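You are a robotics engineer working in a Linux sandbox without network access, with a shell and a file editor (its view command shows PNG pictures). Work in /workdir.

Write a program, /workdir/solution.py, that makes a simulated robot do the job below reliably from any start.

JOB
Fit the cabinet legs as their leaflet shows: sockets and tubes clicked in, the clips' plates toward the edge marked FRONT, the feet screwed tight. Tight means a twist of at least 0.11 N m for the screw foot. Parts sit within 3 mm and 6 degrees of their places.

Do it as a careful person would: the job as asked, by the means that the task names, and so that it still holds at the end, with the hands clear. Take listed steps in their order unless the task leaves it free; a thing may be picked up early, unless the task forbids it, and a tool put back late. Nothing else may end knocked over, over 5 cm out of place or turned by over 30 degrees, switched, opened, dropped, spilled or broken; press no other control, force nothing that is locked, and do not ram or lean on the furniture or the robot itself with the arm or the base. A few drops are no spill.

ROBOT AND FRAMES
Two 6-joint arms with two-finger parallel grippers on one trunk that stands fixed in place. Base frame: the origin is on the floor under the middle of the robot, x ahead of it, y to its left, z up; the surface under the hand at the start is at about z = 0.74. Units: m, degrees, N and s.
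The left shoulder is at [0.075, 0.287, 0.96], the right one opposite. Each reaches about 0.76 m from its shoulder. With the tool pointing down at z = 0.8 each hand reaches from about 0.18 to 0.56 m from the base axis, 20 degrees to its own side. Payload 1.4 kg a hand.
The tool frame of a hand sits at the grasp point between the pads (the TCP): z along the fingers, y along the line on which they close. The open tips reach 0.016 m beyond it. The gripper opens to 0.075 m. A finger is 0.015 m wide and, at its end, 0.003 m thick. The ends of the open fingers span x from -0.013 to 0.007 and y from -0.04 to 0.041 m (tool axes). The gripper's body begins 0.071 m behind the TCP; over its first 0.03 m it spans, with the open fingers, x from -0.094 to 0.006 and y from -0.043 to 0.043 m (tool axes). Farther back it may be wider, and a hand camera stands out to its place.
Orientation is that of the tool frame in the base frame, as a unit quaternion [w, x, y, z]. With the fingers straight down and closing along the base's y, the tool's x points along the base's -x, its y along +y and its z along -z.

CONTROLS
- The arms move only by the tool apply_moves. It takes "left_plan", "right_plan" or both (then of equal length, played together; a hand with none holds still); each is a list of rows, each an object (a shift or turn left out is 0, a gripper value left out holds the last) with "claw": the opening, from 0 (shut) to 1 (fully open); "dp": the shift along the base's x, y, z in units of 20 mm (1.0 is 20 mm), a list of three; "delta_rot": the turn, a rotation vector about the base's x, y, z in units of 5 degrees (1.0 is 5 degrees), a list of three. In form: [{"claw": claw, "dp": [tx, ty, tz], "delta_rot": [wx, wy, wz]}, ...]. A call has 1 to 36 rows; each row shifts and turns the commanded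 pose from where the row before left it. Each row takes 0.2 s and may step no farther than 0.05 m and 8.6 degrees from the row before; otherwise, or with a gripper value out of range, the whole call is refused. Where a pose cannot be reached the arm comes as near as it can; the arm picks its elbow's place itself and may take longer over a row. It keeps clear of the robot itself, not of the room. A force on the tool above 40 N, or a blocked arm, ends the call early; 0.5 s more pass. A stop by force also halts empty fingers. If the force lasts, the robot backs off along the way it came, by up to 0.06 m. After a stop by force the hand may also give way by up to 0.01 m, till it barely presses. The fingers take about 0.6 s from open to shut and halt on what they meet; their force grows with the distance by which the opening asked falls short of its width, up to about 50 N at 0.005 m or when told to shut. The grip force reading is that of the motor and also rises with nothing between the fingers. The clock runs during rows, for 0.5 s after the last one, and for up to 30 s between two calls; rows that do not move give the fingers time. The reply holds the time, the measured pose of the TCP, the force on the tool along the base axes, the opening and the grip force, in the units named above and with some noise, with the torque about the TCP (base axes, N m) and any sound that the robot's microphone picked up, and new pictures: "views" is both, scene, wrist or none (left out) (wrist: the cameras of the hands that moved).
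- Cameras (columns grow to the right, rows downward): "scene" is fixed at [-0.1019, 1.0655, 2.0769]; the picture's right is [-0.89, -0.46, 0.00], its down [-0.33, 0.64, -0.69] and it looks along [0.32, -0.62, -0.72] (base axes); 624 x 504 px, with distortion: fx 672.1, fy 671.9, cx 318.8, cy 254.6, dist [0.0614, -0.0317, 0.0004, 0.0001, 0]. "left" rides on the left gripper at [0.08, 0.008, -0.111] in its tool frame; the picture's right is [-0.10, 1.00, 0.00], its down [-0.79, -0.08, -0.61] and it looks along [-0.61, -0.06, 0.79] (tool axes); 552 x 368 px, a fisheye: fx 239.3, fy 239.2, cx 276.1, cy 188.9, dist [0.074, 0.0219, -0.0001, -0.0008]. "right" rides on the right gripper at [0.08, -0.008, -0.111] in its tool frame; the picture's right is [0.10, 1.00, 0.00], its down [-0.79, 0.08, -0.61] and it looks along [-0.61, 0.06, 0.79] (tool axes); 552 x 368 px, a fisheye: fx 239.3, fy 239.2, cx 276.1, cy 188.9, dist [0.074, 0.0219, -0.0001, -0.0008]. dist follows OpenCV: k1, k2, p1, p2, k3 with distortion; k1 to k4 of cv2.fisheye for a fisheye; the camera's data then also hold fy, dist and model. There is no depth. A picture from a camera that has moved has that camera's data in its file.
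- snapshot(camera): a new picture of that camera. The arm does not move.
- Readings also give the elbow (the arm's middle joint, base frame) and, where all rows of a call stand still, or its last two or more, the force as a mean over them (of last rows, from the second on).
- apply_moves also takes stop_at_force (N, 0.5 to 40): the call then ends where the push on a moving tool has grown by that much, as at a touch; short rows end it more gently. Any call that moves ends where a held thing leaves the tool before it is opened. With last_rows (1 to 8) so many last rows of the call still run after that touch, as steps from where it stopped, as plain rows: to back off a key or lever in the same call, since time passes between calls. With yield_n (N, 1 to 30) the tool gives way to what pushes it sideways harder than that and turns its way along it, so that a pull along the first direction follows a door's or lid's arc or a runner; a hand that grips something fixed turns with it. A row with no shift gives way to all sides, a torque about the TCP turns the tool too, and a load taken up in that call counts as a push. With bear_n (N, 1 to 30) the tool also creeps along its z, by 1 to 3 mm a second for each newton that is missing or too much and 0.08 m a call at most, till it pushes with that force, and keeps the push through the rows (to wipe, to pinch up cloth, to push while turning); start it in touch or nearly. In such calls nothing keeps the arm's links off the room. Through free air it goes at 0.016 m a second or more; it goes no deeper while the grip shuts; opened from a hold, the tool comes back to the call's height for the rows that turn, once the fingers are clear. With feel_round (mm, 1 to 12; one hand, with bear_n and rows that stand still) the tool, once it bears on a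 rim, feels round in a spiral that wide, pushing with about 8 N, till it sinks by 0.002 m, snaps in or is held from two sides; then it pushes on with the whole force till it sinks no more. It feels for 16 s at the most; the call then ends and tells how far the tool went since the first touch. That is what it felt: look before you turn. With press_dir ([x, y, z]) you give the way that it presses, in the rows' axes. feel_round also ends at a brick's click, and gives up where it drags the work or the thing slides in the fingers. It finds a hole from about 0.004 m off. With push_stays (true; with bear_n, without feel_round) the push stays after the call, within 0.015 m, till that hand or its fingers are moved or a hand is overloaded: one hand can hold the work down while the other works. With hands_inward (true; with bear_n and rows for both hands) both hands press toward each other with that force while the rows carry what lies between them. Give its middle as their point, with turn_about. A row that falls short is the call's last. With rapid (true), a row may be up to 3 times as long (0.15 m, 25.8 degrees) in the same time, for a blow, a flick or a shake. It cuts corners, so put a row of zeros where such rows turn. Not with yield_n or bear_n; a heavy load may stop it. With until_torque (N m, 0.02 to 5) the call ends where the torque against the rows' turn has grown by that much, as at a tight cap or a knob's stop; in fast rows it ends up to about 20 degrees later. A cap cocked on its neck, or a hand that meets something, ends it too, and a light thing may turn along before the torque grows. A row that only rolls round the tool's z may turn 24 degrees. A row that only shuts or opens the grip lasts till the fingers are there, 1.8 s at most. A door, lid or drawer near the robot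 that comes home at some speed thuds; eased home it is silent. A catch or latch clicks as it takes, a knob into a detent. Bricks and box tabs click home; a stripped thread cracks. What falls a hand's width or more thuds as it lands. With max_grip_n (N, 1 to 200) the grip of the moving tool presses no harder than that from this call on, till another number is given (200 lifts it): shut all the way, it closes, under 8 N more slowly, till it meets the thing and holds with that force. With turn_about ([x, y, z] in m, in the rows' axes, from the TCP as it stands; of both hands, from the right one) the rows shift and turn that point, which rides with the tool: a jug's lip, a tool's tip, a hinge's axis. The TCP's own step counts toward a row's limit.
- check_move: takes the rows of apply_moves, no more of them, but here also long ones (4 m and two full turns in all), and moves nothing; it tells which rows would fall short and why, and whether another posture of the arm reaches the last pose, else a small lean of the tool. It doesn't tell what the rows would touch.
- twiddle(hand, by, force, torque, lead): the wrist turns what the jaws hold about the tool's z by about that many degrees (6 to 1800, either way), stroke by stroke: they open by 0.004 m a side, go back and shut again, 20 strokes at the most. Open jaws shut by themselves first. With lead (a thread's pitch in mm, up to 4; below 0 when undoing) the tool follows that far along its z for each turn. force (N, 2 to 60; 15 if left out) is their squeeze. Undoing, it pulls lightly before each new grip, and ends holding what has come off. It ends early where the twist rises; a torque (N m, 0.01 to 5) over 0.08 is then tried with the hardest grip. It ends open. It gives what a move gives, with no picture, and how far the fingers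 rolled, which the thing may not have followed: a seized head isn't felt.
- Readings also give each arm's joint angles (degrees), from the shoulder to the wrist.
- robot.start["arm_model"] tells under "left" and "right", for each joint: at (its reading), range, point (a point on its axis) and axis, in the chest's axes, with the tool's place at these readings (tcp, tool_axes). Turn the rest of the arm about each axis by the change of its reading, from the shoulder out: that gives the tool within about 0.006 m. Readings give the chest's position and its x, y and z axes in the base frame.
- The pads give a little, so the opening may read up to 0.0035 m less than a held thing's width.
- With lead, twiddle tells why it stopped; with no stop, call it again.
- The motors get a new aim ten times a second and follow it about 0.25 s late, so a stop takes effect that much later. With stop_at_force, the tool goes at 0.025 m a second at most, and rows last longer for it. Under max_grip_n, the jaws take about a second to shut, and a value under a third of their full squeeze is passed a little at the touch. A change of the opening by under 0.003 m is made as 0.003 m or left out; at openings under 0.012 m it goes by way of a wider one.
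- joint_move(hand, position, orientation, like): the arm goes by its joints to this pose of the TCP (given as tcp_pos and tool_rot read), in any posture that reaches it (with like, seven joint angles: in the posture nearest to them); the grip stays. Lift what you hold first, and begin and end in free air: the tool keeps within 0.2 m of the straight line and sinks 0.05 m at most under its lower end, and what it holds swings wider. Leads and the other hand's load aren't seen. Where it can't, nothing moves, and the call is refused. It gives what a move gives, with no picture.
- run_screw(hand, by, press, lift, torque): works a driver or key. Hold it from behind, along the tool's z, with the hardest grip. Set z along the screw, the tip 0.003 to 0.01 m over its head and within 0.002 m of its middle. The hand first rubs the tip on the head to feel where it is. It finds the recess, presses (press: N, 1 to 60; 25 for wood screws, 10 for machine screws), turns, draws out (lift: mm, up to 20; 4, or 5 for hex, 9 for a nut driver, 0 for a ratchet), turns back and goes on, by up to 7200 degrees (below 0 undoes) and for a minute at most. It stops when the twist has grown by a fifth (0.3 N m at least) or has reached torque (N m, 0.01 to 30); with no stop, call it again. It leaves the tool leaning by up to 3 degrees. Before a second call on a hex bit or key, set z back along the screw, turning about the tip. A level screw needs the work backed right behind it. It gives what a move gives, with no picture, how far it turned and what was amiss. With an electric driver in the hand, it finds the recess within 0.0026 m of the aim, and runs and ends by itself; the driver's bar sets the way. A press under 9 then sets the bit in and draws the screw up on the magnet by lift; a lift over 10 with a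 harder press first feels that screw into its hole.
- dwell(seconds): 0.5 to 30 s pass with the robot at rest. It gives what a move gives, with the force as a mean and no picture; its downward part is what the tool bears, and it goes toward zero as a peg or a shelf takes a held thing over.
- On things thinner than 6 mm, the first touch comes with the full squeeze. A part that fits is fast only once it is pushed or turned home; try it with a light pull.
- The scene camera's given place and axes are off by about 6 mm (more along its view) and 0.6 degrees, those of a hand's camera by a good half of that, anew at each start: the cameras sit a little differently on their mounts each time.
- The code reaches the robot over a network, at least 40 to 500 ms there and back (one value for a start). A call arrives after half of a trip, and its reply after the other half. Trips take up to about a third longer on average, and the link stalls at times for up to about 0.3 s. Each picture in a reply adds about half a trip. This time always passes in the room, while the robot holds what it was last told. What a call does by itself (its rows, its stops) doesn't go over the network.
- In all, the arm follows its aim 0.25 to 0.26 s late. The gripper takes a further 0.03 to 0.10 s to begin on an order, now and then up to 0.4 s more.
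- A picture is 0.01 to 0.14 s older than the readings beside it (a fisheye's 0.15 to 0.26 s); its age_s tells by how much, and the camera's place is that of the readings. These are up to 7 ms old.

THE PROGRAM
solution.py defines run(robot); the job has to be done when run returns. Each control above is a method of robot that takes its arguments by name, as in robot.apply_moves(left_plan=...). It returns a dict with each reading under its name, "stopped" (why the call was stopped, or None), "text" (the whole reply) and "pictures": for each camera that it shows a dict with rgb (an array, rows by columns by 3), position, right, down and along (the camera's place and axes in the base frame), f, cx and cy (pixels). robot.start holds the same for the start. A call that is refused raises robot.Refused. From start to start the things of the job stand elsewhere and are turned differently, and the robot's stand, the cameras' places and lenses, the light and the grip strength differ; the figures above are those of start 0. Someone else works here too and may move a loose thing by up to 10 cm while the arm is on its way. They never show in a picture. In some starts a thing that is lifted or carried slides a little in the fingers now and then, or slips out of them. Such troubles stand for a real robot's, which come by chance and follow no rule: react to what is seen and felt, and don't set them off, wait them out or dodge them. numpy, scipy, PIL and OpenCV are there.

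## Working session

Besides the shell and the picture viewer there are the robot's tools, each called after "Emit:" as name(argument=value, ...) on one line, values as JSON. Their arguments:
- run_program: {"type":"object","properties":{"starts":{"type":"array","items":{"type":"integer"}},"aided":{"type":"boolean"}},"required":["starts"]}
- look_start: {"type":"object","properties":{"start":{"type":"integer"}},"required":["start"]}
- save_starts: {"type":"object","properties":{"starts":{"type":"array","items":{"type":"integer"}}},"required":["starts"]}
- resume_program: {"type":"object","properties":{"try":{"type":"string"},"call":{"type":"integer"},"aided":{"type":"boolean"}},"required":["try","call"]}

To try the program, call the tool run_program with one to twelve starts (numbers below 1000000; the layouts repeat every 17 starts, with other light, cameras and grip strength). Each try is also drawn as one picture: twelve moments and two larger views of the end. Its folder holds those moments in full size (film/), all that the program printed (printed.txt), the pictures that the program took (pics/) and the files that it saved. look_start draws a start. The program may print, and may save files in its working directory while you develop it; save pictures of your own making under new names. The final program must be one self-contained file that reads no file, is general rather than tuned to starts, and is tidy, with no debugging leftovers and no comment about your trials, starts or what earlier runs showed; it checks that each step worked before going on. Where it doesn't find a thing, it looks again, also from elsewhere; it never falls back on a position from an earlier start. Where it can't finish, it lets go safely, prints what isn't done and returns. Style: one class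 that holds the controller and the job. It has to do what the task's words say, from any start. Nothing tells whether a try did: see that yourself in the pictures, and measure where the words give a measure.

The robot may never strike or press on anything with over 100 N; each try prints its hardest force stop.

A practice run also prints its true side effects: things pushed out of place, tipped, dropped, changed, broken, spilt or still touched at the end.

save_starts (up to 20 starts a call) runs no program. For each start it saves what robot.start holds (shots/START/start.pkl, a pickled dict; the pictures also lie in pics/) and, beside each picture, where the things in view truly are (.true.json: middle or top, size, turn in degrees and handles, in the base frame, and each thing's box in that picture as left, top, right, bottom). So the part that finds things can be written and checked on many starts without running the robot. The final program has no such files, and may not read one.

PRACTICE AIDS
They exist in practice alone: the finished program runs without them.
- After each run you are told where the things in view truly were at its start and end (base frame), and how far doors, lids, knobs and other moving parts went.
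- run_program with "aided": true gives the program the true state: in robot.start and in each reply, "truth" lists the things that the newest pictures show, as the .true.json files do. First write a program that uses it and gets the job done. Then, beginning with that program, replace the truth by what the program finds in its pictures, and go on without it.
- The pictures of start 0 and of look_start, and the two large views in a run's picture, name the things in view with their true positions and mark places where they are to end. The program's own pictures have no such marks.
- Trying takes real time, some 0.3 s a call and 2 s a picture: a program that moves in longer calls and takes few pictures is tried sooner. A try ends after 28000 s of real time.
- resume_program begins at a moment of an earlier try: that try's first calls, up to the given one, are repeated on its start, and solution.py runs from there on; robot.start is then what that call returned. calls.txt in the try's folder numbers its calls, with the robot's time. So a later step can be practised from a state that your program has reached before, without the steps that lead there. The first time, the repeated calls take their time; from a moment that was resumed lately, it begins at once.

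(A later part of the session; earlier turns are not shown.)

```bash
cd /workdir && cat src/c5_handle.py
```

```text
from src.colour import *


class LegFitter:

    # ------------------------------------------------------------ handling parts

    def holding(self, hand, kind):
        return abs(self.gap(hand) - PARTS[kind].width + 0.001) < 0.0035

    def between_pads(self, kind, grasp):
        """The frame at the pads' touch on a held part: y the way they close, z along the part."""
        axis = unit(grasp[:3, 2] * [1, 0, 1])
        return frame(apply(grasp, PARTS[kind].height * UP) * [1, 0, 1], np.c_[np.cross([0, 1, 0], axis), [0, 1, 0], axis])

    def take(self, hand, thing):
        """Shuts the fingers on a part, which centres it between them; tells whether they hold it."""
        self.grip(hand, PARTS[thing.kind].grip)
        grasp = inverse(self.tool(hand)) @ thing.pose
        pads = self.between_pads(thing.kind, grasp)
        grasp = frame(pads[:3, 3], aligning(grasp[:3, 2], pads[:3, 2]) @ grasp[:3, :3])
        if self.holding(hand, thing.kind):
            self.held[hand] = SimpleNamespace(kind=thing.kind, grasp=grasp @ shift(z=-PARTS[thing.kind].height))
        return self.held[hand] is not None

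    def let_go(self, hand, kind):
        self.open(hand, PARTS[kind].width + SLACK)
        self.rise(hand, 0.07 if kind == "clip" else RISE)

    def carried(self, hand, view):
        return SimpleNamespace(kind=self.held[hand].kind, pose=view.tool @ self.held[hand].grasp)

    def measure_load(self, hand, view, pegs=False):
        """Measures how a part sits in the fingers; tells whether the picture shows it there."""
        load, part = self.held[hand], self.carried(hand, view)
        spread = [0.0015, 0.001, 0.0015, 0.008, 0.04, 0.06 * (load.kind == "clip")]
        support = self.match(part, [view], spread, view.tool @ self.between_pads(load.kind, load.grasp))
        self.log("load", round(support, 2), self.change(view.tool @ load.grasp, part.pose))  # DBG
        if support > 0.35:
            if load.kind == "socket" and pegs:
                before = part.pose  # DBG
                self.find_pegs(part, [view], self.things(), 0.12)
                self.log("pegs %.2f %.1f" % (self.peg_scores.max(), heading(inverse(before) @ part.pose) / DEG))  # DBG
            load.grasp = inverse(view.tool) @ part.pose
        self.keep(view, [part], pegs=True)  # DBG
        return support > 0.35

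    def still_held(self, hand):
        """Tells whether the hand has its part; if that has slipped out, the hand draws back."""
        if self.held[hand] and not self.holding(hand, self.held[hand].kind):
            self.show(hand, "LOST")  # DBG
            self.doubtful = self.tool(hand)[:3, 3] * [1, 1, 0] + TABLE * UP
            self.held[hand] = None
            self.rise(hand)
            self.open(hand)
        return self.held[hand] is not None

    def glances(self, hand):
        """Yields a picture and, if that will not do, another when the arm has had time to come to rest."""
        yield self.look(hand)
        self.call("dwell", seconds=1.5)
        self.log("SECOND LOOK")  # DBG
        yield self.look(hand)

    def lower(self, hand, goal):
        """Brings the open fingers down round a part; tells whether they got there."""
        self.settle(hand, shift(z=0.025) @ goal, 0.0012)
        self.glide(hand, goal, step=0.007)
        self.log("lowered", ((self.tool(hand) - goal)[:3, 3] * 1e3).round(1))  # DBG
        return np.linalg.norm(self.tool(hand)[:3, 3] - goal[:3, 3]) < 0.0045

    def rise(self, hand, height=RISE):
        if not self.glide(hand, shift(z=height) @ self.tool(hand)):
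            self.trim(hand)

    def pick(self, plan):
        """Picks up a loose part and measures it in the fingers; tells whether the hand has it."""
        hand, thing = plan.hand, plan.thing
        thing.tries = getattr(thing, "tries", 0) + 1
        self.open(hand, PARTS[thing.kind].width + SLACK)
        if not self.travel(hand, shift(z=RISE) @ thing.pose @ plan.grasp):
            return False
        turning = 0.1 * (thing.kind == "clip" or abs(thing.pose[2, 2]) < 0.95)
        screened = self.screened(hand, thing.pose @ plan.grasp)
        for view in self.glances(hand):
            before = thing.pose  # DBG
            support = self.match(thing, [view], [0.003, 0.003, 0.0007, 0.005, 0.005, turning])
            self.log("pick", hand, thing.kind, thing.pose[:3, 3], round(support, 2), self.change(before, thing.pose))  # DBG
            self.keep(view, [thing])  # DBG
            if support > 0.35 or screened:
                self.notice(view)
                break
        else:
            self.forget(thing)
        if self.doubtful is not None:
            return False
        if not (self.lower(hand, thing.pose @ plan.grasp) and self.take(hand, thing)):
            self.show(hand, "PICK FAILED")  # DBG
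            self.let_go(hand, thing.kind)
            self.forget(thing)
            return False
        self.loose = [other for other in self.loose if other is not thing]
        self.rise(hand)
        if self.still_held(hand) and not any(self.measure_load(hand, view, pegs=True) or screened
                                             for view in self.glances(hand)):
            self.show(hand, "UNSEEN LOAD")  # DBG
            self.glide(hand, shift(z=0.002) @ thing.pose @ plan.grasp, step=0.004)
            self.let_go(hand, thing.kind)
            self.forget(thing)
        return self.held[hand] is not None

    def nudge(self, thing):
        """Pushes a part that cannot be grasped where it lies aside with the shut fingers."""
        stroke = self.plan_nudge(thing)
        self.log("NUDGE", thing.kind, thing.pose[:3, 3], stroke and (stroke[0], stroke[1][:3, 3], stroke[2][:3, 3]))  # DBG
        if stroke is None:
            return
        hand, start, end = stroke
        self.grip(hand, 15)
        if self.travel(hand, shift(z=RISE) @ start):
            if self.lower(hand, start):
                self.glide(hand, end, step=0.004)
                self.glide(hand, frame(0.006 * unit((start - end)[:3, 3])) @ self.tool(hand))
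            self.rise(hand)
            self.forget(thing)

    def carry(self, hand, pose):
        """Takes the held part to a pose; tells whether it got there."""
        arrived = self.travel(hand, pose @ inverse(self.held[hand].grasp))
        return self.still_held(hand) and arrived

    def put_down(self, hand, pose):
        """Sets the held part down in this pose; tells whether it stands there."""
        kind = self.held[hand].kind
        if not self.carry(hand, shift(z=0.02) @ pose):
            return False
        self.measure_load(hand, self.look(hand))
        goal = pose @ inverse(self.held[hand].grasp)
        self.settle(hand, shift(z=0.005) @ goal, 0.0012)
        self.glide(hand, shift(z=-0.002) @ goal, step=0.003)
        self.state(hand, pose, "put")  # DBG
        if not self.still_held(hand):
            return False
        self.loose.append(SimpleNamespace(kind=kind, pose=pose))
        self.let_go(hand, kind)
        return True

    def unload(self, hand):
        """Puts down what a hand still holds: at a free place if there is a way to one, else on what is under it."""
        if self.still_held(hand):
            stations = self.stations(self.held[hand].kind, 200)
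            for _, pose in self.best_stations(hand, stations, np.zeros(len(stations)))[:12]:
                if self.held[hand] and self.put_down(hand, pose):
                    return
        if self.still_held(hand):
            kind, depth = self.held[hand].kind, self.tool(hand)[2, 3] - TABLE
            self.follow(hand, [shift(z=-depth) @ self.aim[hand]], stop_at_force=15)
            self.doubtful = self.tool(hand)[:3, 3] * [1, 1, 0] + TABLE * UP
            self.let_go(hand, kind)

    # ------------------------------------------------------------ fitting parts

    def sight_leg(self, hand, leg, others=()):
        """Measures the held part, if any, and follows the panel, at one leg in particular.
        Gives the picture and the panel's pose as seen there, or None."""
        for view in self.glances(hand):
            if self.held[hand] and not self.measure_load(hand, view):
                continue
            hiding = list(others) + ([self.carried(hand, view)] if self.held[hand] else [])
            panel = self.track_panel([view], hiding)
            if panel is not None:
                move, support = self.fit(self.assembly(panel), [view], [0.0007, 0.0007, 0.0004, 0.002, 0.002, 0.002],
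                                         panel @ shift(*LEGS[leg]), self.loose + hiding, 3, 0.06)
                self.keep(view, self.assembly(move @ panel), others=hiding, at=apply(self.panel, [*LEGS[leg], 0.03]), half=75, k=2)  # DBG
                return SimpleNamespace(view=view, panel=move @ panel)
        self.log("PANEL UNSEEN")  # DBG
        self.keep(view, self.assembly(self.panel), half=150, k=1)  # DBG
        self.doubtful = self.panel[:3, 3]
        return None

    def misfit(self, hand, leg):
        """Looks how high the held part is over its seat, how far off its axis, how it is turned, and how far
        aside it is if it stands on the rim."""
        seen = self.still_held(hand) and self.sight_leg(hand, leg)
        if not seen:
            return None
        part = self.carried(hand, seen.view)
        miss, sight = (part.pose - seen.panel @ self.seat(part.kind, leg))[:3, 3], (part.pose - seen.view.pose)[:3, 3]
        aside = miss + sight * (PARTS[part.kind].entry - miss[2]) / sight[2]
        self.log("   MISFIT", part.kind, (miss * 1e3).round(1), (aside[:2] * 1e3).round(1), "%.1f" % (wrap(heading(inverse(seen.panel) @ part.pose), np.pi / 2) / DEG))  # DBG
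        return SimpleNamespace(height=miss[2], off=np.linalg.norm(miss[:2]), aside=aside[:2],
                               righting=seen.panel[:3, :3] @ part.pose[:3, :3].T)

    def offer(self, hand, leg, spin):
        """Sets the held part into the mouth of its place; gives how it then sits, or None."""
        load, aside = self.held[hand], np.zeros(2)
        entry, seat = PARTS[load.kind].entry, self.seat(load.kind, leg) @ spin
        seen = self.carry(hand, shift(z=entry + 0.015) @ self.panel @ seat) and self.sight_leg(hand, leg)
        if not seen or np.isinf(self.fitting_strain(hand, load.kind, leg, spin @ inverse(load.grasp[None]), self.things())):
            return None
        for attempt in range(12):
            yaw = self.random.normal(0, 3 * DEG) * (load.kind == "socket" and attempt > 5)
            start = shift(*aside, entry + 0.003) @ seen.panel @ seat @ turn(z=yaw) @ inverse(load.grasp)
            self.settle(hand, start)
            self.state(hand, seen.panel @ seat, "start")  # DBG
            self.glide(hand, shift(z=-0.011) @ start, step=0.002)
            self.state(hand, seen.panel @ seat, "offered")  # DBG
            miss = self.misfit(hand, leg)
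            if miss and miss.height < entry - min(entry / 4, 0.003) and miss.off < 0.004:
                return miss
            self.rise(hand, 0.012)
            if miss is None or miss.off > 0.008:
                return None
            aside += self.random.normal(0, 0.0001 * attempt, 2) - np.clip(miss.aside, -0.003, 0.003) * max(
                1 / (attempt + 1.5), 0.3)
        return None

    def push_home(self, hand, leg, miss):
        """Slides the held part down bit by bit, and pushes harder and harder till it clicks or is seen on its seat.
        Gives how far it then is over its seat."""
        kind, self.heard = self.held[hand].kind, ""
        axis = frame((self.tool(hand) @ self.held[hand].grasp)[:3, 3])
        righting = miss.righting if kind == "clip" else np.eye(3)
        goal = axis @ frame(-miss.height * UP, righting) @ inverse(axis) @ self.tool(hand)
        height, force = miss.height, 6
        while height > 0.011 and force < 20:
            stopped = self.glide(hand, shift(z=height - 0.008) @ goal, force, step=0.004)
            self.state(hand, axis @ shift(z=-miss.height), "slide %d" % force)  # DBG
            before, height = height, (self.tool(hand) - goal)[2, 3]
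            force += 20 if stopped else 6 * (before - height < 0.003)
        for force in (6, 12, 18, 24, 29, 34) if height <= 0.011 else ():
            stopped = self.glide(hand, goal, force, step=0.004)
            self.state(hand, axis @ shift(z=-miss.height), "push %d" % force)  # DBG
            if "snap" in self.heard:
                height = 0.0
            elif stopped or force >= (18 if kind == "clip" else 34):
                miss = self.misfit(hand, leg)
                height = miss.height if miss else height
            if height < HOME or stopped or not miss:
                break
        self.glide(hand, shift(z=0.003) @ self.tool(hand))
        return height

    def inspect(self, hand, kind, leg):
        """Looks how a fitted part sits; gives its pose as seen, or None."""
        seat = self.fitted.pop((kind, leg))
        seen = self.sight_leg(hand, leg, [SimpleNamespace(kind=kind, pose=self.panel @ seat)])
        if seen and self.measure_fitted(kind, leg, seat, seen.panel, [seen.view]) > 0.35:
            return seen.panel @ self.fitted[kind, leg]
        self.fitted[kind, leg] = seat
        self.unsure.add(leg)
        return None

    def measure_fitted(self, kind, leg, seat, panel, views):
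        """Records how a part sits that should be at this seat; tells how well the pictures show it."""
        part, loose = SimpleNamespace(kind=kind, pose=panel @ seat), float(kind == "clip")
        support = self.match(part, views, [0.0005, 0.0005, 0.004] + [0.005 + 0.03 * loose] * 2 + [0.1 * loose])
        self.log("INSPECT" if len(views) == 1 else "REVIEW", kind, leg, round(support, 2), self.change(panel @ self.seat(kind, leg), part.pose))  # DBG
        self.keep(views[0], [part], others=self.assembly(panel)) if views else None  # DBG
        pose = inverse(panel) @ part.pose if support > 0.35 else seat
        self.fitted[kind, leg] = shift(*LEGS[leg], pose[2, 3]) @ turn(z=heading(pose) * loose)
        self.leaning[kind, leg] = angle_between(pose[:3, 2], UP)
        return support

    def install(self, hand, leg, spin):
        """Sets the held part into its place and, but for a foot, pushes it home."""
        kind, miss = self.held[hand].kind, self.offer(hand, leg, spin)
        if miss is None:
            return
        height = miss.height if kind == "foot" else self.push_home(hand, leg, miss)
        if height > PARTS[kind].stays:
            self.rise(hand, PARTS[kind].entry + 0.012 - height)
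        elif self.still_held(hand):
            self.fitted[kind, leg] = shift(z=height) @ self.seat(kind, leg)
            self.let_go(hand, kind)
            self.inspect(hand, kind, leg)
        self.still_held(hand)

    def reach_for(self, hand, kind, leg, grasp):
        """Brings the open fingers round a part that is in its place; gives the part's pose, or None."""
        self.open(hand, PARTS[kind].width + SLACK)
        if not self.travel(hand, shift(z=0.07 if kind == "clip" else RISE) @ self.panel @ self.fitted[kind, leg] @ grasp):
            return None
        pose = self.inspect(hand, kind, leg)
        if pose is None or self.lower(hand, pose @ grasp):
            return pose
        self.let_go(hand, kind)

    def reseat(self, kind, leg):
        """Grips a part that is in its place but not home, and pushes it again."""
        seat, grasps = self.fitted.pop((kind, leg)), GRASPS[kind][0]
        costs = np.array([self.fitting_strain(hand, kind, leg, grasps, self.things()) for hand in HANDS])
        side, best = np.unravel_index(np.argmin(costs + self.random.random(costs.shape)), costs.shape)
        hand, self.fitted[kind, leg] = HANDS[side], seat
        pose = self.reach_for(hand, kind, leg, grasps[best]) if np.isfinite(costs.min()) else None
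        self.log("RESEAT", kind, leg, hand, pose is not None)  # DBG
        if pose is None:
            return
        if self.take(hand, SimpleNamespace(kind=kind, pose=pose)):
            del self.fitted[kind, leg]
            miss = self.misfit(hand, leg)
            self.fitted[kind, leg] = shift(z=self.push_home(hand, leg, miss)) @ self.seat(kind, leg) if miss else seat
        self.let_go(hand, kind)
        self.inspect(hand, kind, leg)

    def stroke(self, hand, tools, heights, grip, push):
        """Grips a foot and turns it through the tool's poses, near its seat step by step till it resists.
        Gives the last step and whether it resisted; the fingers open before anything can turn it back."""
        self.settle(hand, tools[1], 0.0015)
        free, step, resistance = self.reply[hand + "_torque"][2], 1, 0.0
        self.grip(hand, grip)
        ahead = tools[2:][heights[2:] > 0.0012]
        if len(ahead) and self.holding(hand, "foot"):
            self.steer(hand, ahead, push, until_torque=0.3)
            step = np.argmin(np.linalg.norm(tools[:, :3, 1] - self.tool(hand)[:3, 1], axis=1))
        seen = []  # DBG
        while step + 1 < len(tools) and resistance < 0.35 and self.holding(hand, "foot"):
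            step += 1
            if self.steer(hand, tools[step][None], push):
                break
            resistance = max(resistance + self.reply[hand + "_torque"][2] - free - 0.1, 0)
            seen.append(self.reply[hand + "_torque"][2])  # DBG
        self.log("   TURN h %.1f" % (heights[0] * 1e3), step * 8, "free", free, self.reply[hand + "_torque"][2], seen, self.reply[hand + "_force"], resistance >= 0.35 or None)  # DBG
        self.open(hand, PARTS["foot"].width + SLACK)
        return step, resistance >= 0.35

    def screw(self, leg):
        """Turns a foot stroke by stroke, till it is down and resists two grips running."""
        hand, grasps = self.longest_stroke(leg)
        foot = hand and self.reach_for(hand, "foot", leg, grasps[0])
        if foot is None:
            return
        angles = STROKE_STEP * np.maximum(np.arange(len(grasps)) - 1, 0)
        self.log("stroke", hand, round(angles[-1] / DEG), round(np.arctan2(-grasps[0, 2, 0], -grasps[0, 2, 2]) / DEG))  # DBG
        resisted, seated = False, 0.0
        for count in range(6 + int(11 * np.pi / angles[-1])):
            height = self.height("foot", leg)
            drops = np.minimum(PITCH * angles / (2 * np.pi), max(height, 0))
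            push = min(4 + 2 * count, 12) if height > THREAD - 0.0015 else 2
            step, resists = self.stroke(hand, shift(z=-drops) @ foot @ grasps, height - drops,
                                        min(15 + 1.5 * max(seated - 3, 0), 30), push)
            self.fitted["foot", leg] = self.fitted["foot", leg] @ shift(z=-drops[step])
            if self.steer(hand, shift(z=-drops[step]) @ foot @ grasps[step::-1]):
                break
            self.trim(hand)
            foot = self.inspect(hand, "foot", leg)
            if foot is None:
                break
            down = self.height("foot", leg) < 0.002
            if down and resists and resisted and angles[step] < 50 * DEG:
                self.tight.add(leg)
                break
            resisted, seated = resists, seated + down * angles[step]
        self.let_go(hand, "foot")

    # ------------------------------------------------------------ the job

    def height(self, kind, leg):
        """How far a fitted part was last seen over its seat."""
        return self.fitted[kind, leg][2, 3] - PARTS[kind].seat

    def done(self, kind, leg):
        if (kind, leg) not in self.fitted or self.height(kind, leg) > 0.002:
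            return False
        if kind == "clip":
            return np.hypot(heading(self.fitted[kind, leg]), self.leaning.get((kind, leg), 0.0)) < 3.5 * DEG
        return kind != "foot" or leg in self.tight

    def undone(self, kind):
        """The legs that still want work on a part, the farthest first."""
        legs = [leg for leg in range(COUNTS[kind]) if not self.done(kind, leg)]
        return sorted(legs, key=lambda leg: -apply(self.panel, [*LEGS[leg], 0])[0])

    def bring(self, kind, leg):
        """Picks up a part, and fits it or puts it where it can be grasped better; tells whether there was a way."""
        plan = self.plan(kind, leg, 45) or self.plan(kind, leg, 150)
        self.log("plan", kind, leg, plan and "%s %.1f %.0f" % (plan.hand, plan.cost, np.arctan2(-plan.grasp[2, 0], -plan.grasp[2, 2]) / DEG))  # DBG
        if plan is None or not self.pick(plan):
            return plan is not None
        hand = plan.hand
        stations = self.best_stations(hand, plan.stations, plan.onward)
        for _ in range(2):
            cost, spin = self.best_fitting(hand, leg) if self.held[hand] else (np.inf, None)
            if cost < (stations[0][0] if stations else np.inf) and self.doubtful is None:
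                self.install(hand, leg, spin)
        for pose in [pose for _, pose in stations[:8]] + [plan.thing.pose]:
            if self.held[hand]:
                self.put_down(hand, pose)
        self.unload(hand)
        return True

    def fit_all(self, kind):
        """Works on the parts of one kind till all are home; tells whether they are."""
        setbacks = 0
        for _ in range(10 * COUNTS[kind]):
            if self.doubtful is not None:
                self.search()
            if self.unsure:
                self.review(sorted(self.unsure))
                continue
            legs = self.undone(kind)
            if not legs or setbacks > 7:
                break
            leg = legs[setbacks % len(legs)]
            if (kind, leg) in self.fitted:
                self.screw(leg) if kind == "foot" else self.reseat(kind, leg)
            elif not self.bring(kind, leg):
                setbacks += 1
                cramped = [thing for thing in self.loose
                           if thing.kind == kind and self.picking_strain(thing, thing.pose) > 3 / setbacks]
                if cramped:
                    self.nudge(cramped[setbacks % len(cramped)])
                elif self.missing(kind):
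                    self.doubtful = self.panel[:3, 3]
        return not self.undone(kind)

    def prepare(self):
        """Finds the panel, calibrates both arms against it, and finds the parts and what else is on the table."""
        if not self.find_panel():
            return False
        for hand in HANDS:
            if not self.calibrate(hand):
                return False
            self.survey(hand)
        for hand in HANDS * 2:
            if self.face_front():
                break
            ends = np.vstack([apply(side, LABEL) for side in (self.panel, self.panel @ turn(z=np.pi))])
            list(self.look_around(hand, ends, 3))
        else:
            return False
        self.balance_colours()
        votes, weight = self.votes(self.views)
        self.map_table(votes, weight)
        self.find_things(self.views, votes)
        self.map_heights(votes, weight)
        self.views = []
        self.log("found", {kind: self.missing(kind) for kind in COUNTS}, [round(float(t.support), 2) for t in self.loose])  # DBG
        if any(map(self.missing, ORDER)):
            self.doubtful = self.panel[:3, 3]
        return True

    def review(self, legs):
        """Looks at legs from both sides and measures their parts anew; gives up those that are not there."""
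        self.unsure = set()
        points = apply(self.panel, np.c_[LEGS[legs], [0.04] * len(legs)])
        views = [view for hand in HANDS for view in self.look_around(hand, points, 4)]
        panel = self.track_panel(views)
        if panel is None:
            self.doubtful = self.panel[:3, 3]
            return
        for leg in legs:
            topmost = True
            for kind in [kind for kind in ORDER[::-1] if (kind, leg) in self.fitted]:
                seat = self.fitted.pop((kind, leg))
                best = self.best_views(views, SimpleNamespace(kind=kind, pose=panel @ seat), 5)
                topmost &= self.measure_fitted(kind, leg, seat, panel, best) < 0.25 and len(best) > 2
                if topmost:
                    del self.fitted[kind, leg]
                    self.tight.discard(leg)
                    self.doubtful = apply(panel, seat[:3, 3])

    def leave(self):
        """Lets go of all, takes the hands clear and says what is not done."""
        for hand in HANDS:
            self.unload(hand)
            if self.gap(hand) < 0.04:
                self.open(hand)
            if not self.park(hand):
                self.rise(hand, 0.06)
                self.park(hand)
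        self.log("END", {kind: self.undone(kind) for kind in ORDER})  # DBG
        left = [f"{kind} of the {LEG_NAMES[leg]} leg" for kind in ORDER for leg in range(COUNTS[kind])
                if not self.done(kind, leg)]
        print("Not done: " + ", ".join(left) if left else "All four legs are fitted and tight.")

    def run(self):
        try:
            if not self.prepare():
                print("The panel or its front edge was not found.")
            elif all(self.fit_all(kind) for kind in ORDER):
                self.review([0, 1, 2, 3])
                all(self.fit_all(kind) for kind in ORDER)
        except self.robot.Refused as refusal:
            print("A call was refused:", refusal)
        self.leave()


def run(robot):
    LegFitter(robot).run()
```

```bash
cd /workdir && cat build.py && cat drv_full.py && cat dev.py; cat ed.py
```

```text
import glob,re,sys
def build(final):
    out=''
    for f in ['geo','shape','model','colour']:
        try: s=open(f'/workdir/src/{f}.py').read()
        except FileNotFoundError: continue
        out+=re.sub(r'^from src\.\w+ import \*\n','',s)
    for i,f in enumerate(sorted(glob.glob('/workdir/src/c[0-9]*.py'))):
        s=re.sub(r'^from src\.\w+ import \*\n','',open(f).read())
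        out+=s if i==0 else s.split('class LegFitter:\n',1)[1]
    if final: out=''.join(l for l in out.splitlines(True) if not l.rstrip().endswith('# DBG'))
    return out
open('/workdir/full.py','w').write(build(False))
if 'final' in sys.argv: open('/workdir/solution.py','w').write(build(True))
import sys,os;sys.path.insert(0,'/workdir')
from dev import *
def run(robot):
    s=Dev(robot)
    try: s.run()
    finally: s.save()
import sys,pickle,time;sys.path.insert(0,'/workdir')
from full import *
import full,traceback
np.set_printoptions(precision=4,suppress=True,linewidth=200)
class Dev(LegFitter):
    def __init__(s,robot):
        s.calls=0;s.now=robot.start.get('truth');s.truth0=s.now;s.t0=time.time();s.cpu0=time.process_time();LegFitter.__init__(s,robot)
    def log(s,*a):
        print('#%d %.0fs'%(s.calls,s.reply.get('time_s',0)),*a,file=open('dbg.txt','a') if s.robot is not None else sys.stdout)
    def called(s,name,r):
        s.calls+=1
        if 'truth' in r: s.now=r['truth']
    def looked(s,v):
        v.truth=s.now;v.call=s.calls
        s.__dict__.setdefault('record',[]).append(SimpleNamespace(call=s.calls,hand=v.hand,tool=v.tool,truth=s.now,q=v.q,play=v.play,gap=v.gap))
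    def follow(s,h,commands,**o):
        a=(s.calls,h,s.joints[h].copy(),backward(h,s.aim[h]),backward(h,np.array(commands)),s.lead[h].copy())
        r=LegFitter.follow(s,h,commands,**o)
        s.__dict__.setdefault('moves',[]).append(a+(s.joints[h].copy(),r,[f.name for f in traceback.extract_stack()[-5:-1]]))
        return r
    def show(s,h,tag=''):
        r=s.reply;std=('time_s','chest','left_','right_','left joints','right joints','truth')
        T=s.tool(h);e=s.reading(h)
        s.log(tag,h,(T[:3,3]*1000).round(1),'lag',((s.aim[h][:3,3]-e[:3,3])*1000).round(1),'F',r[h+'_force'],'T',r[h+'_torque'],'gap',r[h+'_finger_gap'],r[h+'_gripper_force'],[l[:150] for l in r['text'].split('\n') if not l.startswith(std)])
    def save(s,name='state'):
        d={k:v for k,v in s.__dict__.items() if k not in('robot','field')};keep=[]
        for v in s.views: keep.append({k:v.__dict__.pop(k) for k in list(v.__dict__) if k in('blind','edges','masks')})
        pickle.dump(d,open(name+'.pkl','wb'))
        for v,k in zip(s.views,keep): v.__dict__.update(k)
        s.log('saved',name,'cpu %.0f real %.0f'%(time.process_time()-s.cpu0,time.time()-s.t0))
    @classmethod
    def load(c,robot,path,views=False):
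        s=c.__new__(c);s.__dict__.update(pickle.load(open(path,'rb')));s.robot=robot;s.set_heights(s.heights);s.__dict__.setdefault('doubtful',None);s.__dict__.setdefault('tight',set());s.__dict__.setdefault('leaning',{});s.__dict__.setdefault('unsure',set());s.__dict__.setdefault('lead',{h:np.zeros(6) for h in HANDS})
        if getattr(s,'table',None) is not None and not views: s.views=[]
        if getattr(s,'white',None):
            for v in s.views: s.develop(v)
        s.t0=time.time();s.cpu0=time.process_time()
        return s
    def overlay(s,v,things,half=50,k=3,others=(),pegs=False,at=None):
        P=[project(v.lens,apply(inverse(v.pose),s.contour(v,t,list(things)+list(others),pg)[0])) for t in things for pg in((False,True) if pegs and t.kind=='socket' else (False,))]
        uv=np.vstack(P);c=project(v.lens,apply(inverse(v.pose),apply(things[0].pose,SURFACES[things[0].kind].mean(0)) if at is None else at)).round()
        im=cv2.getRectSubPix(v.rgb,(2*half+1,2*half+1),(float(c[0]),float(c[1])));im=(255*(im/255.)**.6).astype(np.uint8)
        im=cv2.resize(im,None,fx=k,fy=k,interpolation=cv2.INTER_CUBIC)[...,::-1].copy()
        for x,y in (uv-c+half+.5)*k-.5: cv2.circle(im,(int(round(x)),int(round(y))),1,(0,255,255),-1)
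        return im
    def brief(s):
        x,sd=s.fitted_by;k=np.array([1e3,1e3,1e3,1/DEG,1/DEG,1/DEG,1])
        return ' '.join('%.1f'%a for a in x*k)+' | '+' '.join('%.1f'%a for a in sd*k)
    def keep(s,v,things,**k):
        import os
        if s.robot is None: return
        os.makedirs('o',exist_ok=True);s.kept=getattr(s,'kept',0)+1
        cv2.imwrite('o/%03d_%d.png'%(s.calls,s.kept),s.overlay(v,things,**k))
    def state(s,h,seat,tag):
        r=s.reply;std=('time_s','chest','left_','right_','left joints','right joints','truth')
        P=s.tool(h)@s.held[h].grasp if s.held[h] else s.tool(h)
        s.log('  ',tag,((P[:3,3]-seat[:3,3])*1e3).round(1),(rotvec(P[:3,:3]@seat[:3,:3].T)/DEG).round(1),'lag',((s.aim[h][:3,3]-s.reading(h)[:3,3])*1000).round(1),'F',r[h+'_force'],'Tz',r[h+'_torque'][2],'gap',r[h+'_finger_gap'],[l[:130] for l in r['text'].split('\n') if not l.startswith(std)] or '')
    def change(s,a,b):
        return ' '.join('%.1f'%x for x in np.r_[(b-a)[:3,3]*1e3,rotvec(b[:3,:3]@a[:3,:3].T)/DEG])
def sub(f,a,b,n=1):
    f='/workdir/'+f;s=open(f).read(); assert s.count(a)>=1,(f,a); assert n==0 or s.count(a)==1,(f,a,s.count(a)); open(f,'w').write(s.replace(a,b))
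def between(f,a,b,new):
    f='/workdir/'+f;s=open(f).read(); i=s.index(a); j=s.index(b,i+1) if b else len(s); open(f,'w').write(s[:i]+new+s[j:])
```

```bash
cd /workdir && cat src/geo.py src/shape.py
```

```text
"""Fits four cabinet legs to their floor panel: sockets, tubes, plinth clips and screw feet.

The hand cameras are calibrated against the panel's holes. Parts are found by their shapes, grasped,
measured again in the fingers and fitted in the leaflet's order; every step is checked before the next.
"""
import itertools
from types import SimpleNamespace

import cv2
import numpy as np
from scipy import ndimage
from scipy.sparse.csgraph import shortest_path
from scipy.spatial import ConvexHull
from scipy.spatial.transform import Rotation

DEG = np.pi / 180
UP = np.array([0.0, 0.0, 1.0])
HANDS = ("left", "right")


# ---------------------------------------------------------------- geometry

def rotation(v):
    """Rotation matrices of rotation vectors."""
    v = np.asarray(v, float)
    angle = np.linalg.norm(v, axis=-1)[..., None, None] + 1e-12
    k = np.zeros(v.shape[:-1] + (3, 3))
    k[..., 0, 1], k[..., 0, 2], k[..., 1, 2] = -v[..., 2], v[..., 1], -v[..., 0]
    k = k - np.swapaxes(k, -1, -2)
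    return np.eye(3) + np.sin(angle) / angle * k + (1 - np.cos(angle)) / angle ** 2 * (k @ k)


def rotvec(r):
    """Rotation vectors of rotation matrices (turns under half a circle)."""
    s = 0.5 * np.stack([r[..., 2, 1] - r[..., 1, 2], r[..., 0, 2] - r[..., 2, 0],
                        r[..., 1, 0] - r[..., 0, 1]], -1)
    sine = np.linalg.norm(s, axis=-1, keepdims=True) + 1e-12
    cosine = (r[..., 0, 0] + r[..., 1, 1] + r[..., 2, 2] - 1)[..., None] / 2
    return s * np.arctan2(sine, cosine) / sine


def frame(p=(0, 0, 0), r=np.eye(3)):
    """4 x 4 poses of positions and rotation matrices."""
    p, r = np.asarray(p, float), np.asarray(r, float)
    t = np.zeros(np.broadcast_shapes(p.shape[:-1], r.shape[:-2]) + (4, 4))
    t[..., :3, :3], t[..., :3, 3], t[..., 3, 3] = r, p, 1
    return t


def turn(x=0.0, y=0.0, z=0.0):
    return frame(r=rotation(np.stack(np.broadcast_arrays(x, y, z), -1)))


def shift(x=0.0, y=0.0, z=0.0):
    return frame(np.stack(np.broadcast_arrays(x, y, z), -1))


def inverse(t):
    r = np.swapaxes(t[..., :3, :3], -1, -2)
    return frame(-(r @ t[..., :3, 3:])[..., 0], r)


def apply(t, points):
    """Points moved by a pose, or by each of several poses."""
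    if t.ndim == 2:
        return np.asarray(points) @ t[:3, :3].T + t[:3, 3]
    return np.asarray(points) @ np.swapaxes(t[..., :3, :3], -1, -2) + t[..., None, :3, 3]


def twist(v):
    v = np.asarray(v, float)
    return frame(v[..., :3], rotation(v[..., 3:]))


def untwist(t):
    return np.concatenate([t[..., :3, 3], rotvec(t[..., :3, :3])], -1)


def unit(v):
    return v / (np.linalg.norm(v, axis=-1, keepdims=True) + 1e-12)


def wrap(angle, period=2 * np.pi):
    return (angle + period / 2) % period - period / 2


def heading(t):
    return np.arctan2(t[1, 0] - t[0, 1], t[0, 0] + t[1, 1])


def angle_between(a, b):
    return np.arctan2(np.linalg.norm(np.cross(a, b)), np.dot(a, b))


def aligning(a, b):
    """The smallest rotation that takes direction a to direction b."""
    return rotation(unit(np.cross(a, b)) * angle_between(a, b))


def blend(a, b, f):
    f = np.asarray(f, float)[..., None]
    return frame(a[:3, 3] + f * (b[:3, 3] - a[:3, 3]),
                 rotation(f * rotvec(b[:3, :3] @ a[:3, :3].T)) @ a[:3, :3])


def gauss_newton(residuals, x, steps=5):
    """Least squares on a function that takes a batch of parameter vectors."""
    for _ in range(steps):
        r = residuals(np.vstack([x, x + 1e-5 * np.eye(len(x))]))
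        jacobian = (r[1:] - r[0]).T / 1e-5
        x = x - np.linalg.solve(jacobian.T @ jacobian + 1e-9 * np.eye(len(x)), jacobian.T @ r[0])
    return x, jacobian.T @ jacobian


# ---------------------------------------------------------------- the arms

FINGERS_DOWN = turn(y=np.pi)
ARM_BASE = {"left": np.array([0.06, 0.3, 0.96]), "right": np.array([0.06, -0.3, 0.96])}
LINKS = np.array([[0, 0, 0], [0.02, 0, 0], [0, 0, 0.264], [0.245, 0, 0.06], [0, 0, -0.0739], [0, 0, 0]])
JOINT_AXES = np.array([[0, 0, 1.0], [0, 1, 0], [0, 1, 0], [0, 1, 0], [-1, 0, 0], [0, 0, -1]])
JOINT_ZERO = np.array([0, 0, 90, 90, 90, 0]) * DEG
JOINT_LOW = np.array([-140, -88, 33, -88, 25, -118]) * DEG
JOINT_HIGH = np.array([140, 118, 175, 88, 155, 118]) * DEG
WRIST_TO_TCP = np.array([0.044, 0, 0.1664])

# An arm's errors, as mean and spread: joint zeros, play, sag per N m, shift and lean of each link,
# and the seat of the camera.
ERROR_MEAN = np.concatenate([
    np.zeros(6), np.array([-0.07, -0.06, -0.01, -0.09, -0.13, -0.26]) * DEG,
    np.array([0, 0.05, 0, 0.4, 0.8, 0]) * DEG, [0, 0, -0.0025], np.zeros(15), [0, -0.76 * DEG, 0], np.zeros(21)])
ERROR_SPREAD = np.concatenate([
    np.array([1.6, 0.3, 0.3, 2.5, 2.0, 2.5]) * DEG, np.array([0.04, 0.02, 0.02, 0.06, 0.04, 0.18]) * DEG,
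    np.array([0.001, 0.02, 0.03, 0.15, 0.45, 0.01]) * DEG, [0.002, 0.002, 0.0025], [0.0005] * 15,
    [0.3 * DEG] * 3, [0.15 * DEG] * 15, [0.0025, 0.0025, 0.0045], [0.25 * DEG] * 3])


def link_frames(hand, q, errors=None):
    """The frames of the six links and of the tool for joint angles q."""
    t, frames = frame(ARM_BASE[hand]), []
    for j in range(6):
        link = frame(LINKS[j], rotation((q[..., j, None] - JOINT_ZERO[j]) * JOINT_AXES[j]))
        if errors is not None:
            t = t @ frame(errors[..., 18 + 3 * j:21 + 3 * j], rotation(errors[..., 36 + 3 * j:39 + 3 * j]))
        t = t @ link
        frames.append(t)
    return frames + [t @ FINGERS_DOWN @ frame(WRIST_TO_TCP)]


def forward(hand, q):
    return link_frames(hand, q)[-1]


def backward(hand, t):
    """Joint angles that reach tool poses t with the elbow up; NaN where they are too far."""
    wrist = t[..., :3, 3] - t[..., :3, :3] @ WRIST_TO_TCP - ARM_BASE[hand]
    q1 = np.arctan2(wrist[..., 1], wrist[..., 0])
    m = rotation(-q1[..., None] * UP) @ t[..., :3, :3] @ FINGERS_DOWN[:3, :3]
    pitch = np.arctan2(m[..., 0, 2], m[..., 2, 2])
    out = np.hypot(wrist[..., 0], wrist[..., 1]) - LINKS[1, 0] - LINKS[4, 2] * np.sin(pitch)
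    up = wrist[..., 2] - LINKS[4, 2] * np.cos(pitch)
    upper, fore = LINKS[2, 2], np.linalg.norm(LINKS[3])
    cosine = (out ** 2 + up ** 2 - upper ** 2 - fore ** 2) / (2 * upper * fore)
    bend = np.arccos(np.where(np.abs(cosine) <= 1, cosine, np.nan))
    q2 = np.arctan2(out, up) - np.arctan2(fore * np.sin(bend), upper + fore * np.cos(bend))
    q3 = bend + np.arctan2(LINKS[3, 2], LINKS[3, 0])
    return np.stack([q1, q2, q3, pitch + np.pi - q2 - q3, np.pi / 2 + np.arcsin(np.clip(m[..., 1, 2], -1, 1)),
                     -np.arctan2(m[..., 1, 0], m[..., 1, 1])], -1)


def joint_margin(q):
    """How far the nearest joint is from its end; negative where there is no solution."""
    return np.nan_to_num(np.minimum(q - JOINT_LOW, JOINT_HIGH - q).min(-1), nan=-1.0)


def gravity_torques(hand, q):
    frames = link_frames(hand, q)
    at = [f[..., :3, 3] for f in frames]
    masses = [(1, 1.5, (at[1] + at[2]) / 2), (2, 1.0, (at[2] + at[3]) / 2), (3, 0.9, at[4]),
              (5, 0.8, (frames[6] @ [-0.035, 0, -0.1, 1])[..., :3])]
    torques = np.zeros(q.shape)
    for link, mass, place in masses:
        for j in range(1, link + 1):
            axis = frames[j][..., :3, :3] @ JOINT_AXES[j]
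            torques[..., j] += (axis * np.cross(place - at[j], -9.81 * mass * UP)).sum(-1)
    return torques


def true_tool(hand, q, play, errors, torques=None):
    """Where the tool truly is when the motors read q."""
    torques = gravity_torques(hand, q) if torques is None else torques
    q = q + errors[..., :6] + errors[..., 6:12] * play + errors[..., 12:18] * torques
    return link_frames(hand, q, errors)[-1]


# ---------------------------------------------------------------- cameras

def project(lens, x):
    """Pixels of points given in the camera's frame."""
    k = lens["dist"]
    if lens["model"] == "fisheye":
        r = np.hypot(x[..., 0], x[..., 1]) + 1e-12
        a = np.arctan2(r, x[..., 2])
        s = a * a
        scale = a * (1 + s * (k[0] + s * (k[1] + s * (k[2] + s * k[3])))) / r
    else:
        depth = np.maximum(x[..., 2], 1e-3)
        s = np.minimum((x[..., 0] ** 2 + x[..., 1] ** 2) / depth ** 2, 1.0)
        scale = (1 + s * (k[0] + s * (k[1] + s * k[4]))) / depth
    return np.stack([lens["f"] * x[..., 0] * scale + lens["cx"] - 0.5,
                     lens["fy"] * x[..., 1] * scale + lens["cy"] - 0.5], -1)


def rays(lens, uv):
    """Unit directions, in the camera's frame, of pixels."""
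    k = lens["dist"]
    x, y = (uv[..., 0] + 0.5 - lens["cx"]) / lens["f"], (uv[..., 1] + 0.5 - lens["cy"]) / lens["fy"]
    seen = np.hypot(x, y) + 1e-12
    terms = (k[0], k[1], k[2], k[3]) if lens["model"] == "fisheye" else (k[0], k[1], k[4], 0.0)
    a = np.linspace(0, 1.6 if lens["model"] == "fisheye" else 1.0, 800)
    a = np.interp(seen, a * (1 + sum(c * a ** (2 * i + 2) for i, c in enumerate(terms))), a)
    if lens["model"] != "fisheye":
        a = np.arctan(a)
    return np.stack([x / seen * np.sin(a), y / seen * np.sin(a), np.cos(a)], -1)


def sample(image, uv):
    """Bilinear values of an image at pixels of any shape."""
    flat = uv.reshape(-1, 2).astype(np.float32)
    count = len(flat)
    flat = np.resize(flat, (count // 1000 + 1, 1000, 2))
    values = cv2.remap(image, flat, None, cv2.INTER_LINEAR, borderMode=cv2.BORDER_REPLICATE)
    return values.reshape((-1,) + image.shape[2:])[:count].reshape(uv.shape[:-1] + image.shape[2:])


def dark_spots(rgb):
    """Middles of small dark spots on a pale ground."""
    grey = cv2.GaussianBlur(rgb.astype(np.float32).mean(2), (0, 0), 0.6)
    ground = cv2.morphologyEx(grey, cv2.MORPH_CLOSE, cv2.getStructuringElement(cv2.MORPH_ELLIPSE, (33, 33)))
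    _, labels, stats, _ = cv2.connectedComponentsWithStats((grey < 0.62 * ground).astype(np.uint8))
    square, cross = np.ones((3, 3), np.uint8), cv2.getStructuringElement(cv2.MORPH_CROSS, (3, 3))
    spots = []
    for i, (x, y, w, h, area) in enumerate(stats):
        if not (5 <= area <= 700 and area > 0.5 * w * h and max(w, h) <= 3 * min(w, h)
                and 4 <= x <= grey.shape[1] - w - 4 and 4 <= y <= grey.shape[0] - h - 4):
            continue
        box = np.s_[y - 4:y + h + 4, x - 4:x + w + 4]
        spot = cv2.dilate(cv2.dilate((labels[box] == i).astype(np.uint8), square), cross)
        around = grey[box][cv2.dilate(spot, square) > spot]
        level = np.median(around)
        weight = np.clip((0.85 * level - grey[box]) / (0.3 * level), 0, 1) * spot
        if level > 35 and around.min() > 0.7 * level and weight.sum() > 1:
            rows, columns = np.mgrid[box]
            spots.append([(weight * columns).sum() / weight.sum(), (weight * rows).sum() / weight.sum()])
    return np.array(spots).reshape(-1, 2)
from src.geo import *


# ---------------------------------------------------------------- shapes

def cylinder(radius, low, high, bore=0.0, x=0.0, y=0.0):
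    return ("cylinder", x / 1000, y / 1000, radius / 1000, bore / 1000, low / 1000, high / 1000)


def box(x, y, z):
    return ("box", np.array([x[0], y[0], z[0]]) / 1000, np.array([x[1], y[1], z[1]]) / 1000)


def first_hit(solids, eye, direction):
    """How far along each direction from the eye the solids are first met; inf for a miss."""
    direction = np.where(np.abs(direction) < 1e-9, 1e-9, direction)
    nearest = np.full(direction.shape[:-1], np.inf)
    for solid in solids:
        if solid[0] == "box":
            a, b = (solid[1] - eye) / direction, (solid[2] - eye) / direction
            enter, leave = np.minimum(a, b).max(-1), np.maximum(a, b).min(-1)
        else:
            _, x, y, radius, bore, low, high = solid
            flat = direction[..., 0] ** 2 + direction[..., 1] ** 2
            middle = ((x - eye[0]) * direction[..., 0] + (y - eye[1]) * direction[..., 1]) / flat
            miss = ((x - eye[0]) ** 2 + (y - eye[1]) ** 2) / flat - middle ** 2
            half, hollow = (np.sqrt(np.maximum(r * r / flat - miss, 0)) for r in (radius, bore))
            a, b = (low - eye[2]) / direction[..., 2], (high - eye[2]) / direction[..., 2]
            enter, leave = np.maximum(middle - half, np.minimum(a, b)), np.minimum(middle + half, np.maximum(a, b))
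            enter = np.where(np.abs(enter - middle) < hollow, middle + hollow, enter)
        nearest = np.where((enter < leave) & (enter > 0), np.minimum(nearest, enter), nearest)
    return nearest


def outline(solids, rings, eye, step):
    """Points on the edges that the eye sees, their tangents, the way to the background, and which
    of them lie on the rings (round edges on a top face, darker inside)."""
    pieces = []

    def line(a, b, outward):
        n = max(2, int(np.linalg.norm(b - a) / step))
        pieces.append((a + (b - a) * ((np.arange(n) + 0.5) / n)[:, None], np.tile(unit(b - a), (n, 1)),
                       np.tile(outward, (n, 1)), np.zeros(n, bool)))

    def circle(middle, radius):
        a = np.linspace(0, 2 * np.pi, max(12, int(2 * np.pi * radius / step)), endpoint=False)
        radial = np.stack([np.cos(a), np.sin(a), 0 * a], 1)
        return middle + radius * radial, np.cross(UP, radial), radial

    for solid in solids:
        if solid[0] == "box":
            for along, a, b in itertools.product(range(3), (1, 2), (1, 2)):
                i, j = (along + 1) % 3, (along + 2) % 3
                start, end, outward = solid[1].copy(), solid[2].copy(), np.zeros(3)
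                start[i] = end[i] = solid[a][i]
                start[j] = end[j] = solid[b][j]
                outward[i], outward[j] = 2 * a - 3, 2 * b - 3
                if (outward[i] * (eye[i] - start[i]) > 0) != (outward[j] * (eye[j] - start[j]) > 0):
                    line(start, end, unit(outward))
            continue
        _, x, y, radius, bore, low, high = solid
        for (z, cap), (r, side) in itertools.product(((low, -1), (high, 1)), ((radius, 1), (bore, -1))):
            if r > 0:
                points, tangents, radial = circle(np.array([x, y, z]), r)
                keep = (side * (radial * (eye - points)).sum(1) > 0) != (cap * (eye[2] - z) > 0)
                pieces.append((points[keep], tangents[keep], unit(side * radial + cap * UP)[keep],
                               np.zeros(keep.sum(), bool)))
        distance = np.hypot(eye[0] - x, eye[1] - y)
        if distance > 1.05 * radius:
            for a in np.arctan2(eye[1] - y, eye[0] - x) + np.array([1, -1]) * np.arccos(radius / distance):
                radial = np.array([np.cos(a), np.sin(a), 0])
                line(radius * radial + [x, y, low], radius * radial + [x, y, high], radial)
    for radius, middle in rings:
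        if unit(eye - middle)[2] > 0.3:
            points, tangents, radial = circle(middle, radius)
            pieces.append((points, tangents, radial, np.ones(len(points), bool)))
    points, tangents, outward, inner = (np.concatenate(p) for p in zip(*pieces))
    sight = unit(points - eye)
    away = unit(np.cross(sight, tangents))
    away *= np.sign((away * outward).sum(1))[:, None]
    clear = np.isinf(first_hit(solids, eye, points + 0.3 * step * away - eye))
    keep = np.where(inner, True, clear)
    return points[keep], tangents[keep], away[keep], inner[keep]


def edge_offsets(image, at, normal, span):
    """Where along each normal the image rises most, and by what share of its level there."""
    steps = np.arange(-span - 1, span + 1.01, 0.5)
    line = at[:, None] + steps[:, None] * normal[:, None]
    side = normal[:, None, ::-1] * [1, -1]
    profile = (sample(image, line) + sample(image, line + side) + sample(image, line - side)) / 3
    rise = profile[:, 4:] - profile[:, :-4]
    steps = steps[2:-2]
    best = np.argmax((rise * np.exp(-0.5 * (steps / (0.9 * span)) ** 2))[:, 1:-1], 1) + 1
    rows = np.arange(len(at))
    for _ in range(2):
        best = np.clip(best + (rise[rows, best + 1] > rise[rows, best]) - (rise[rows, best - 1] > rise[rows, best]),
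                       1, len(steps) - 2)
    a, b, c = rise[rows, best - 1], rise[rows, best], rise[rows, best + 1]
    peak = (b >= a) & (b >= c)
    return (steps[best] + 0.25 * np.clip((a - c) / np.minimum(a - 2 * b + c, -1e-6), -2, 2),
            b * peak / (np.abs(profile[rows, best + 2]) + 0.1))
```

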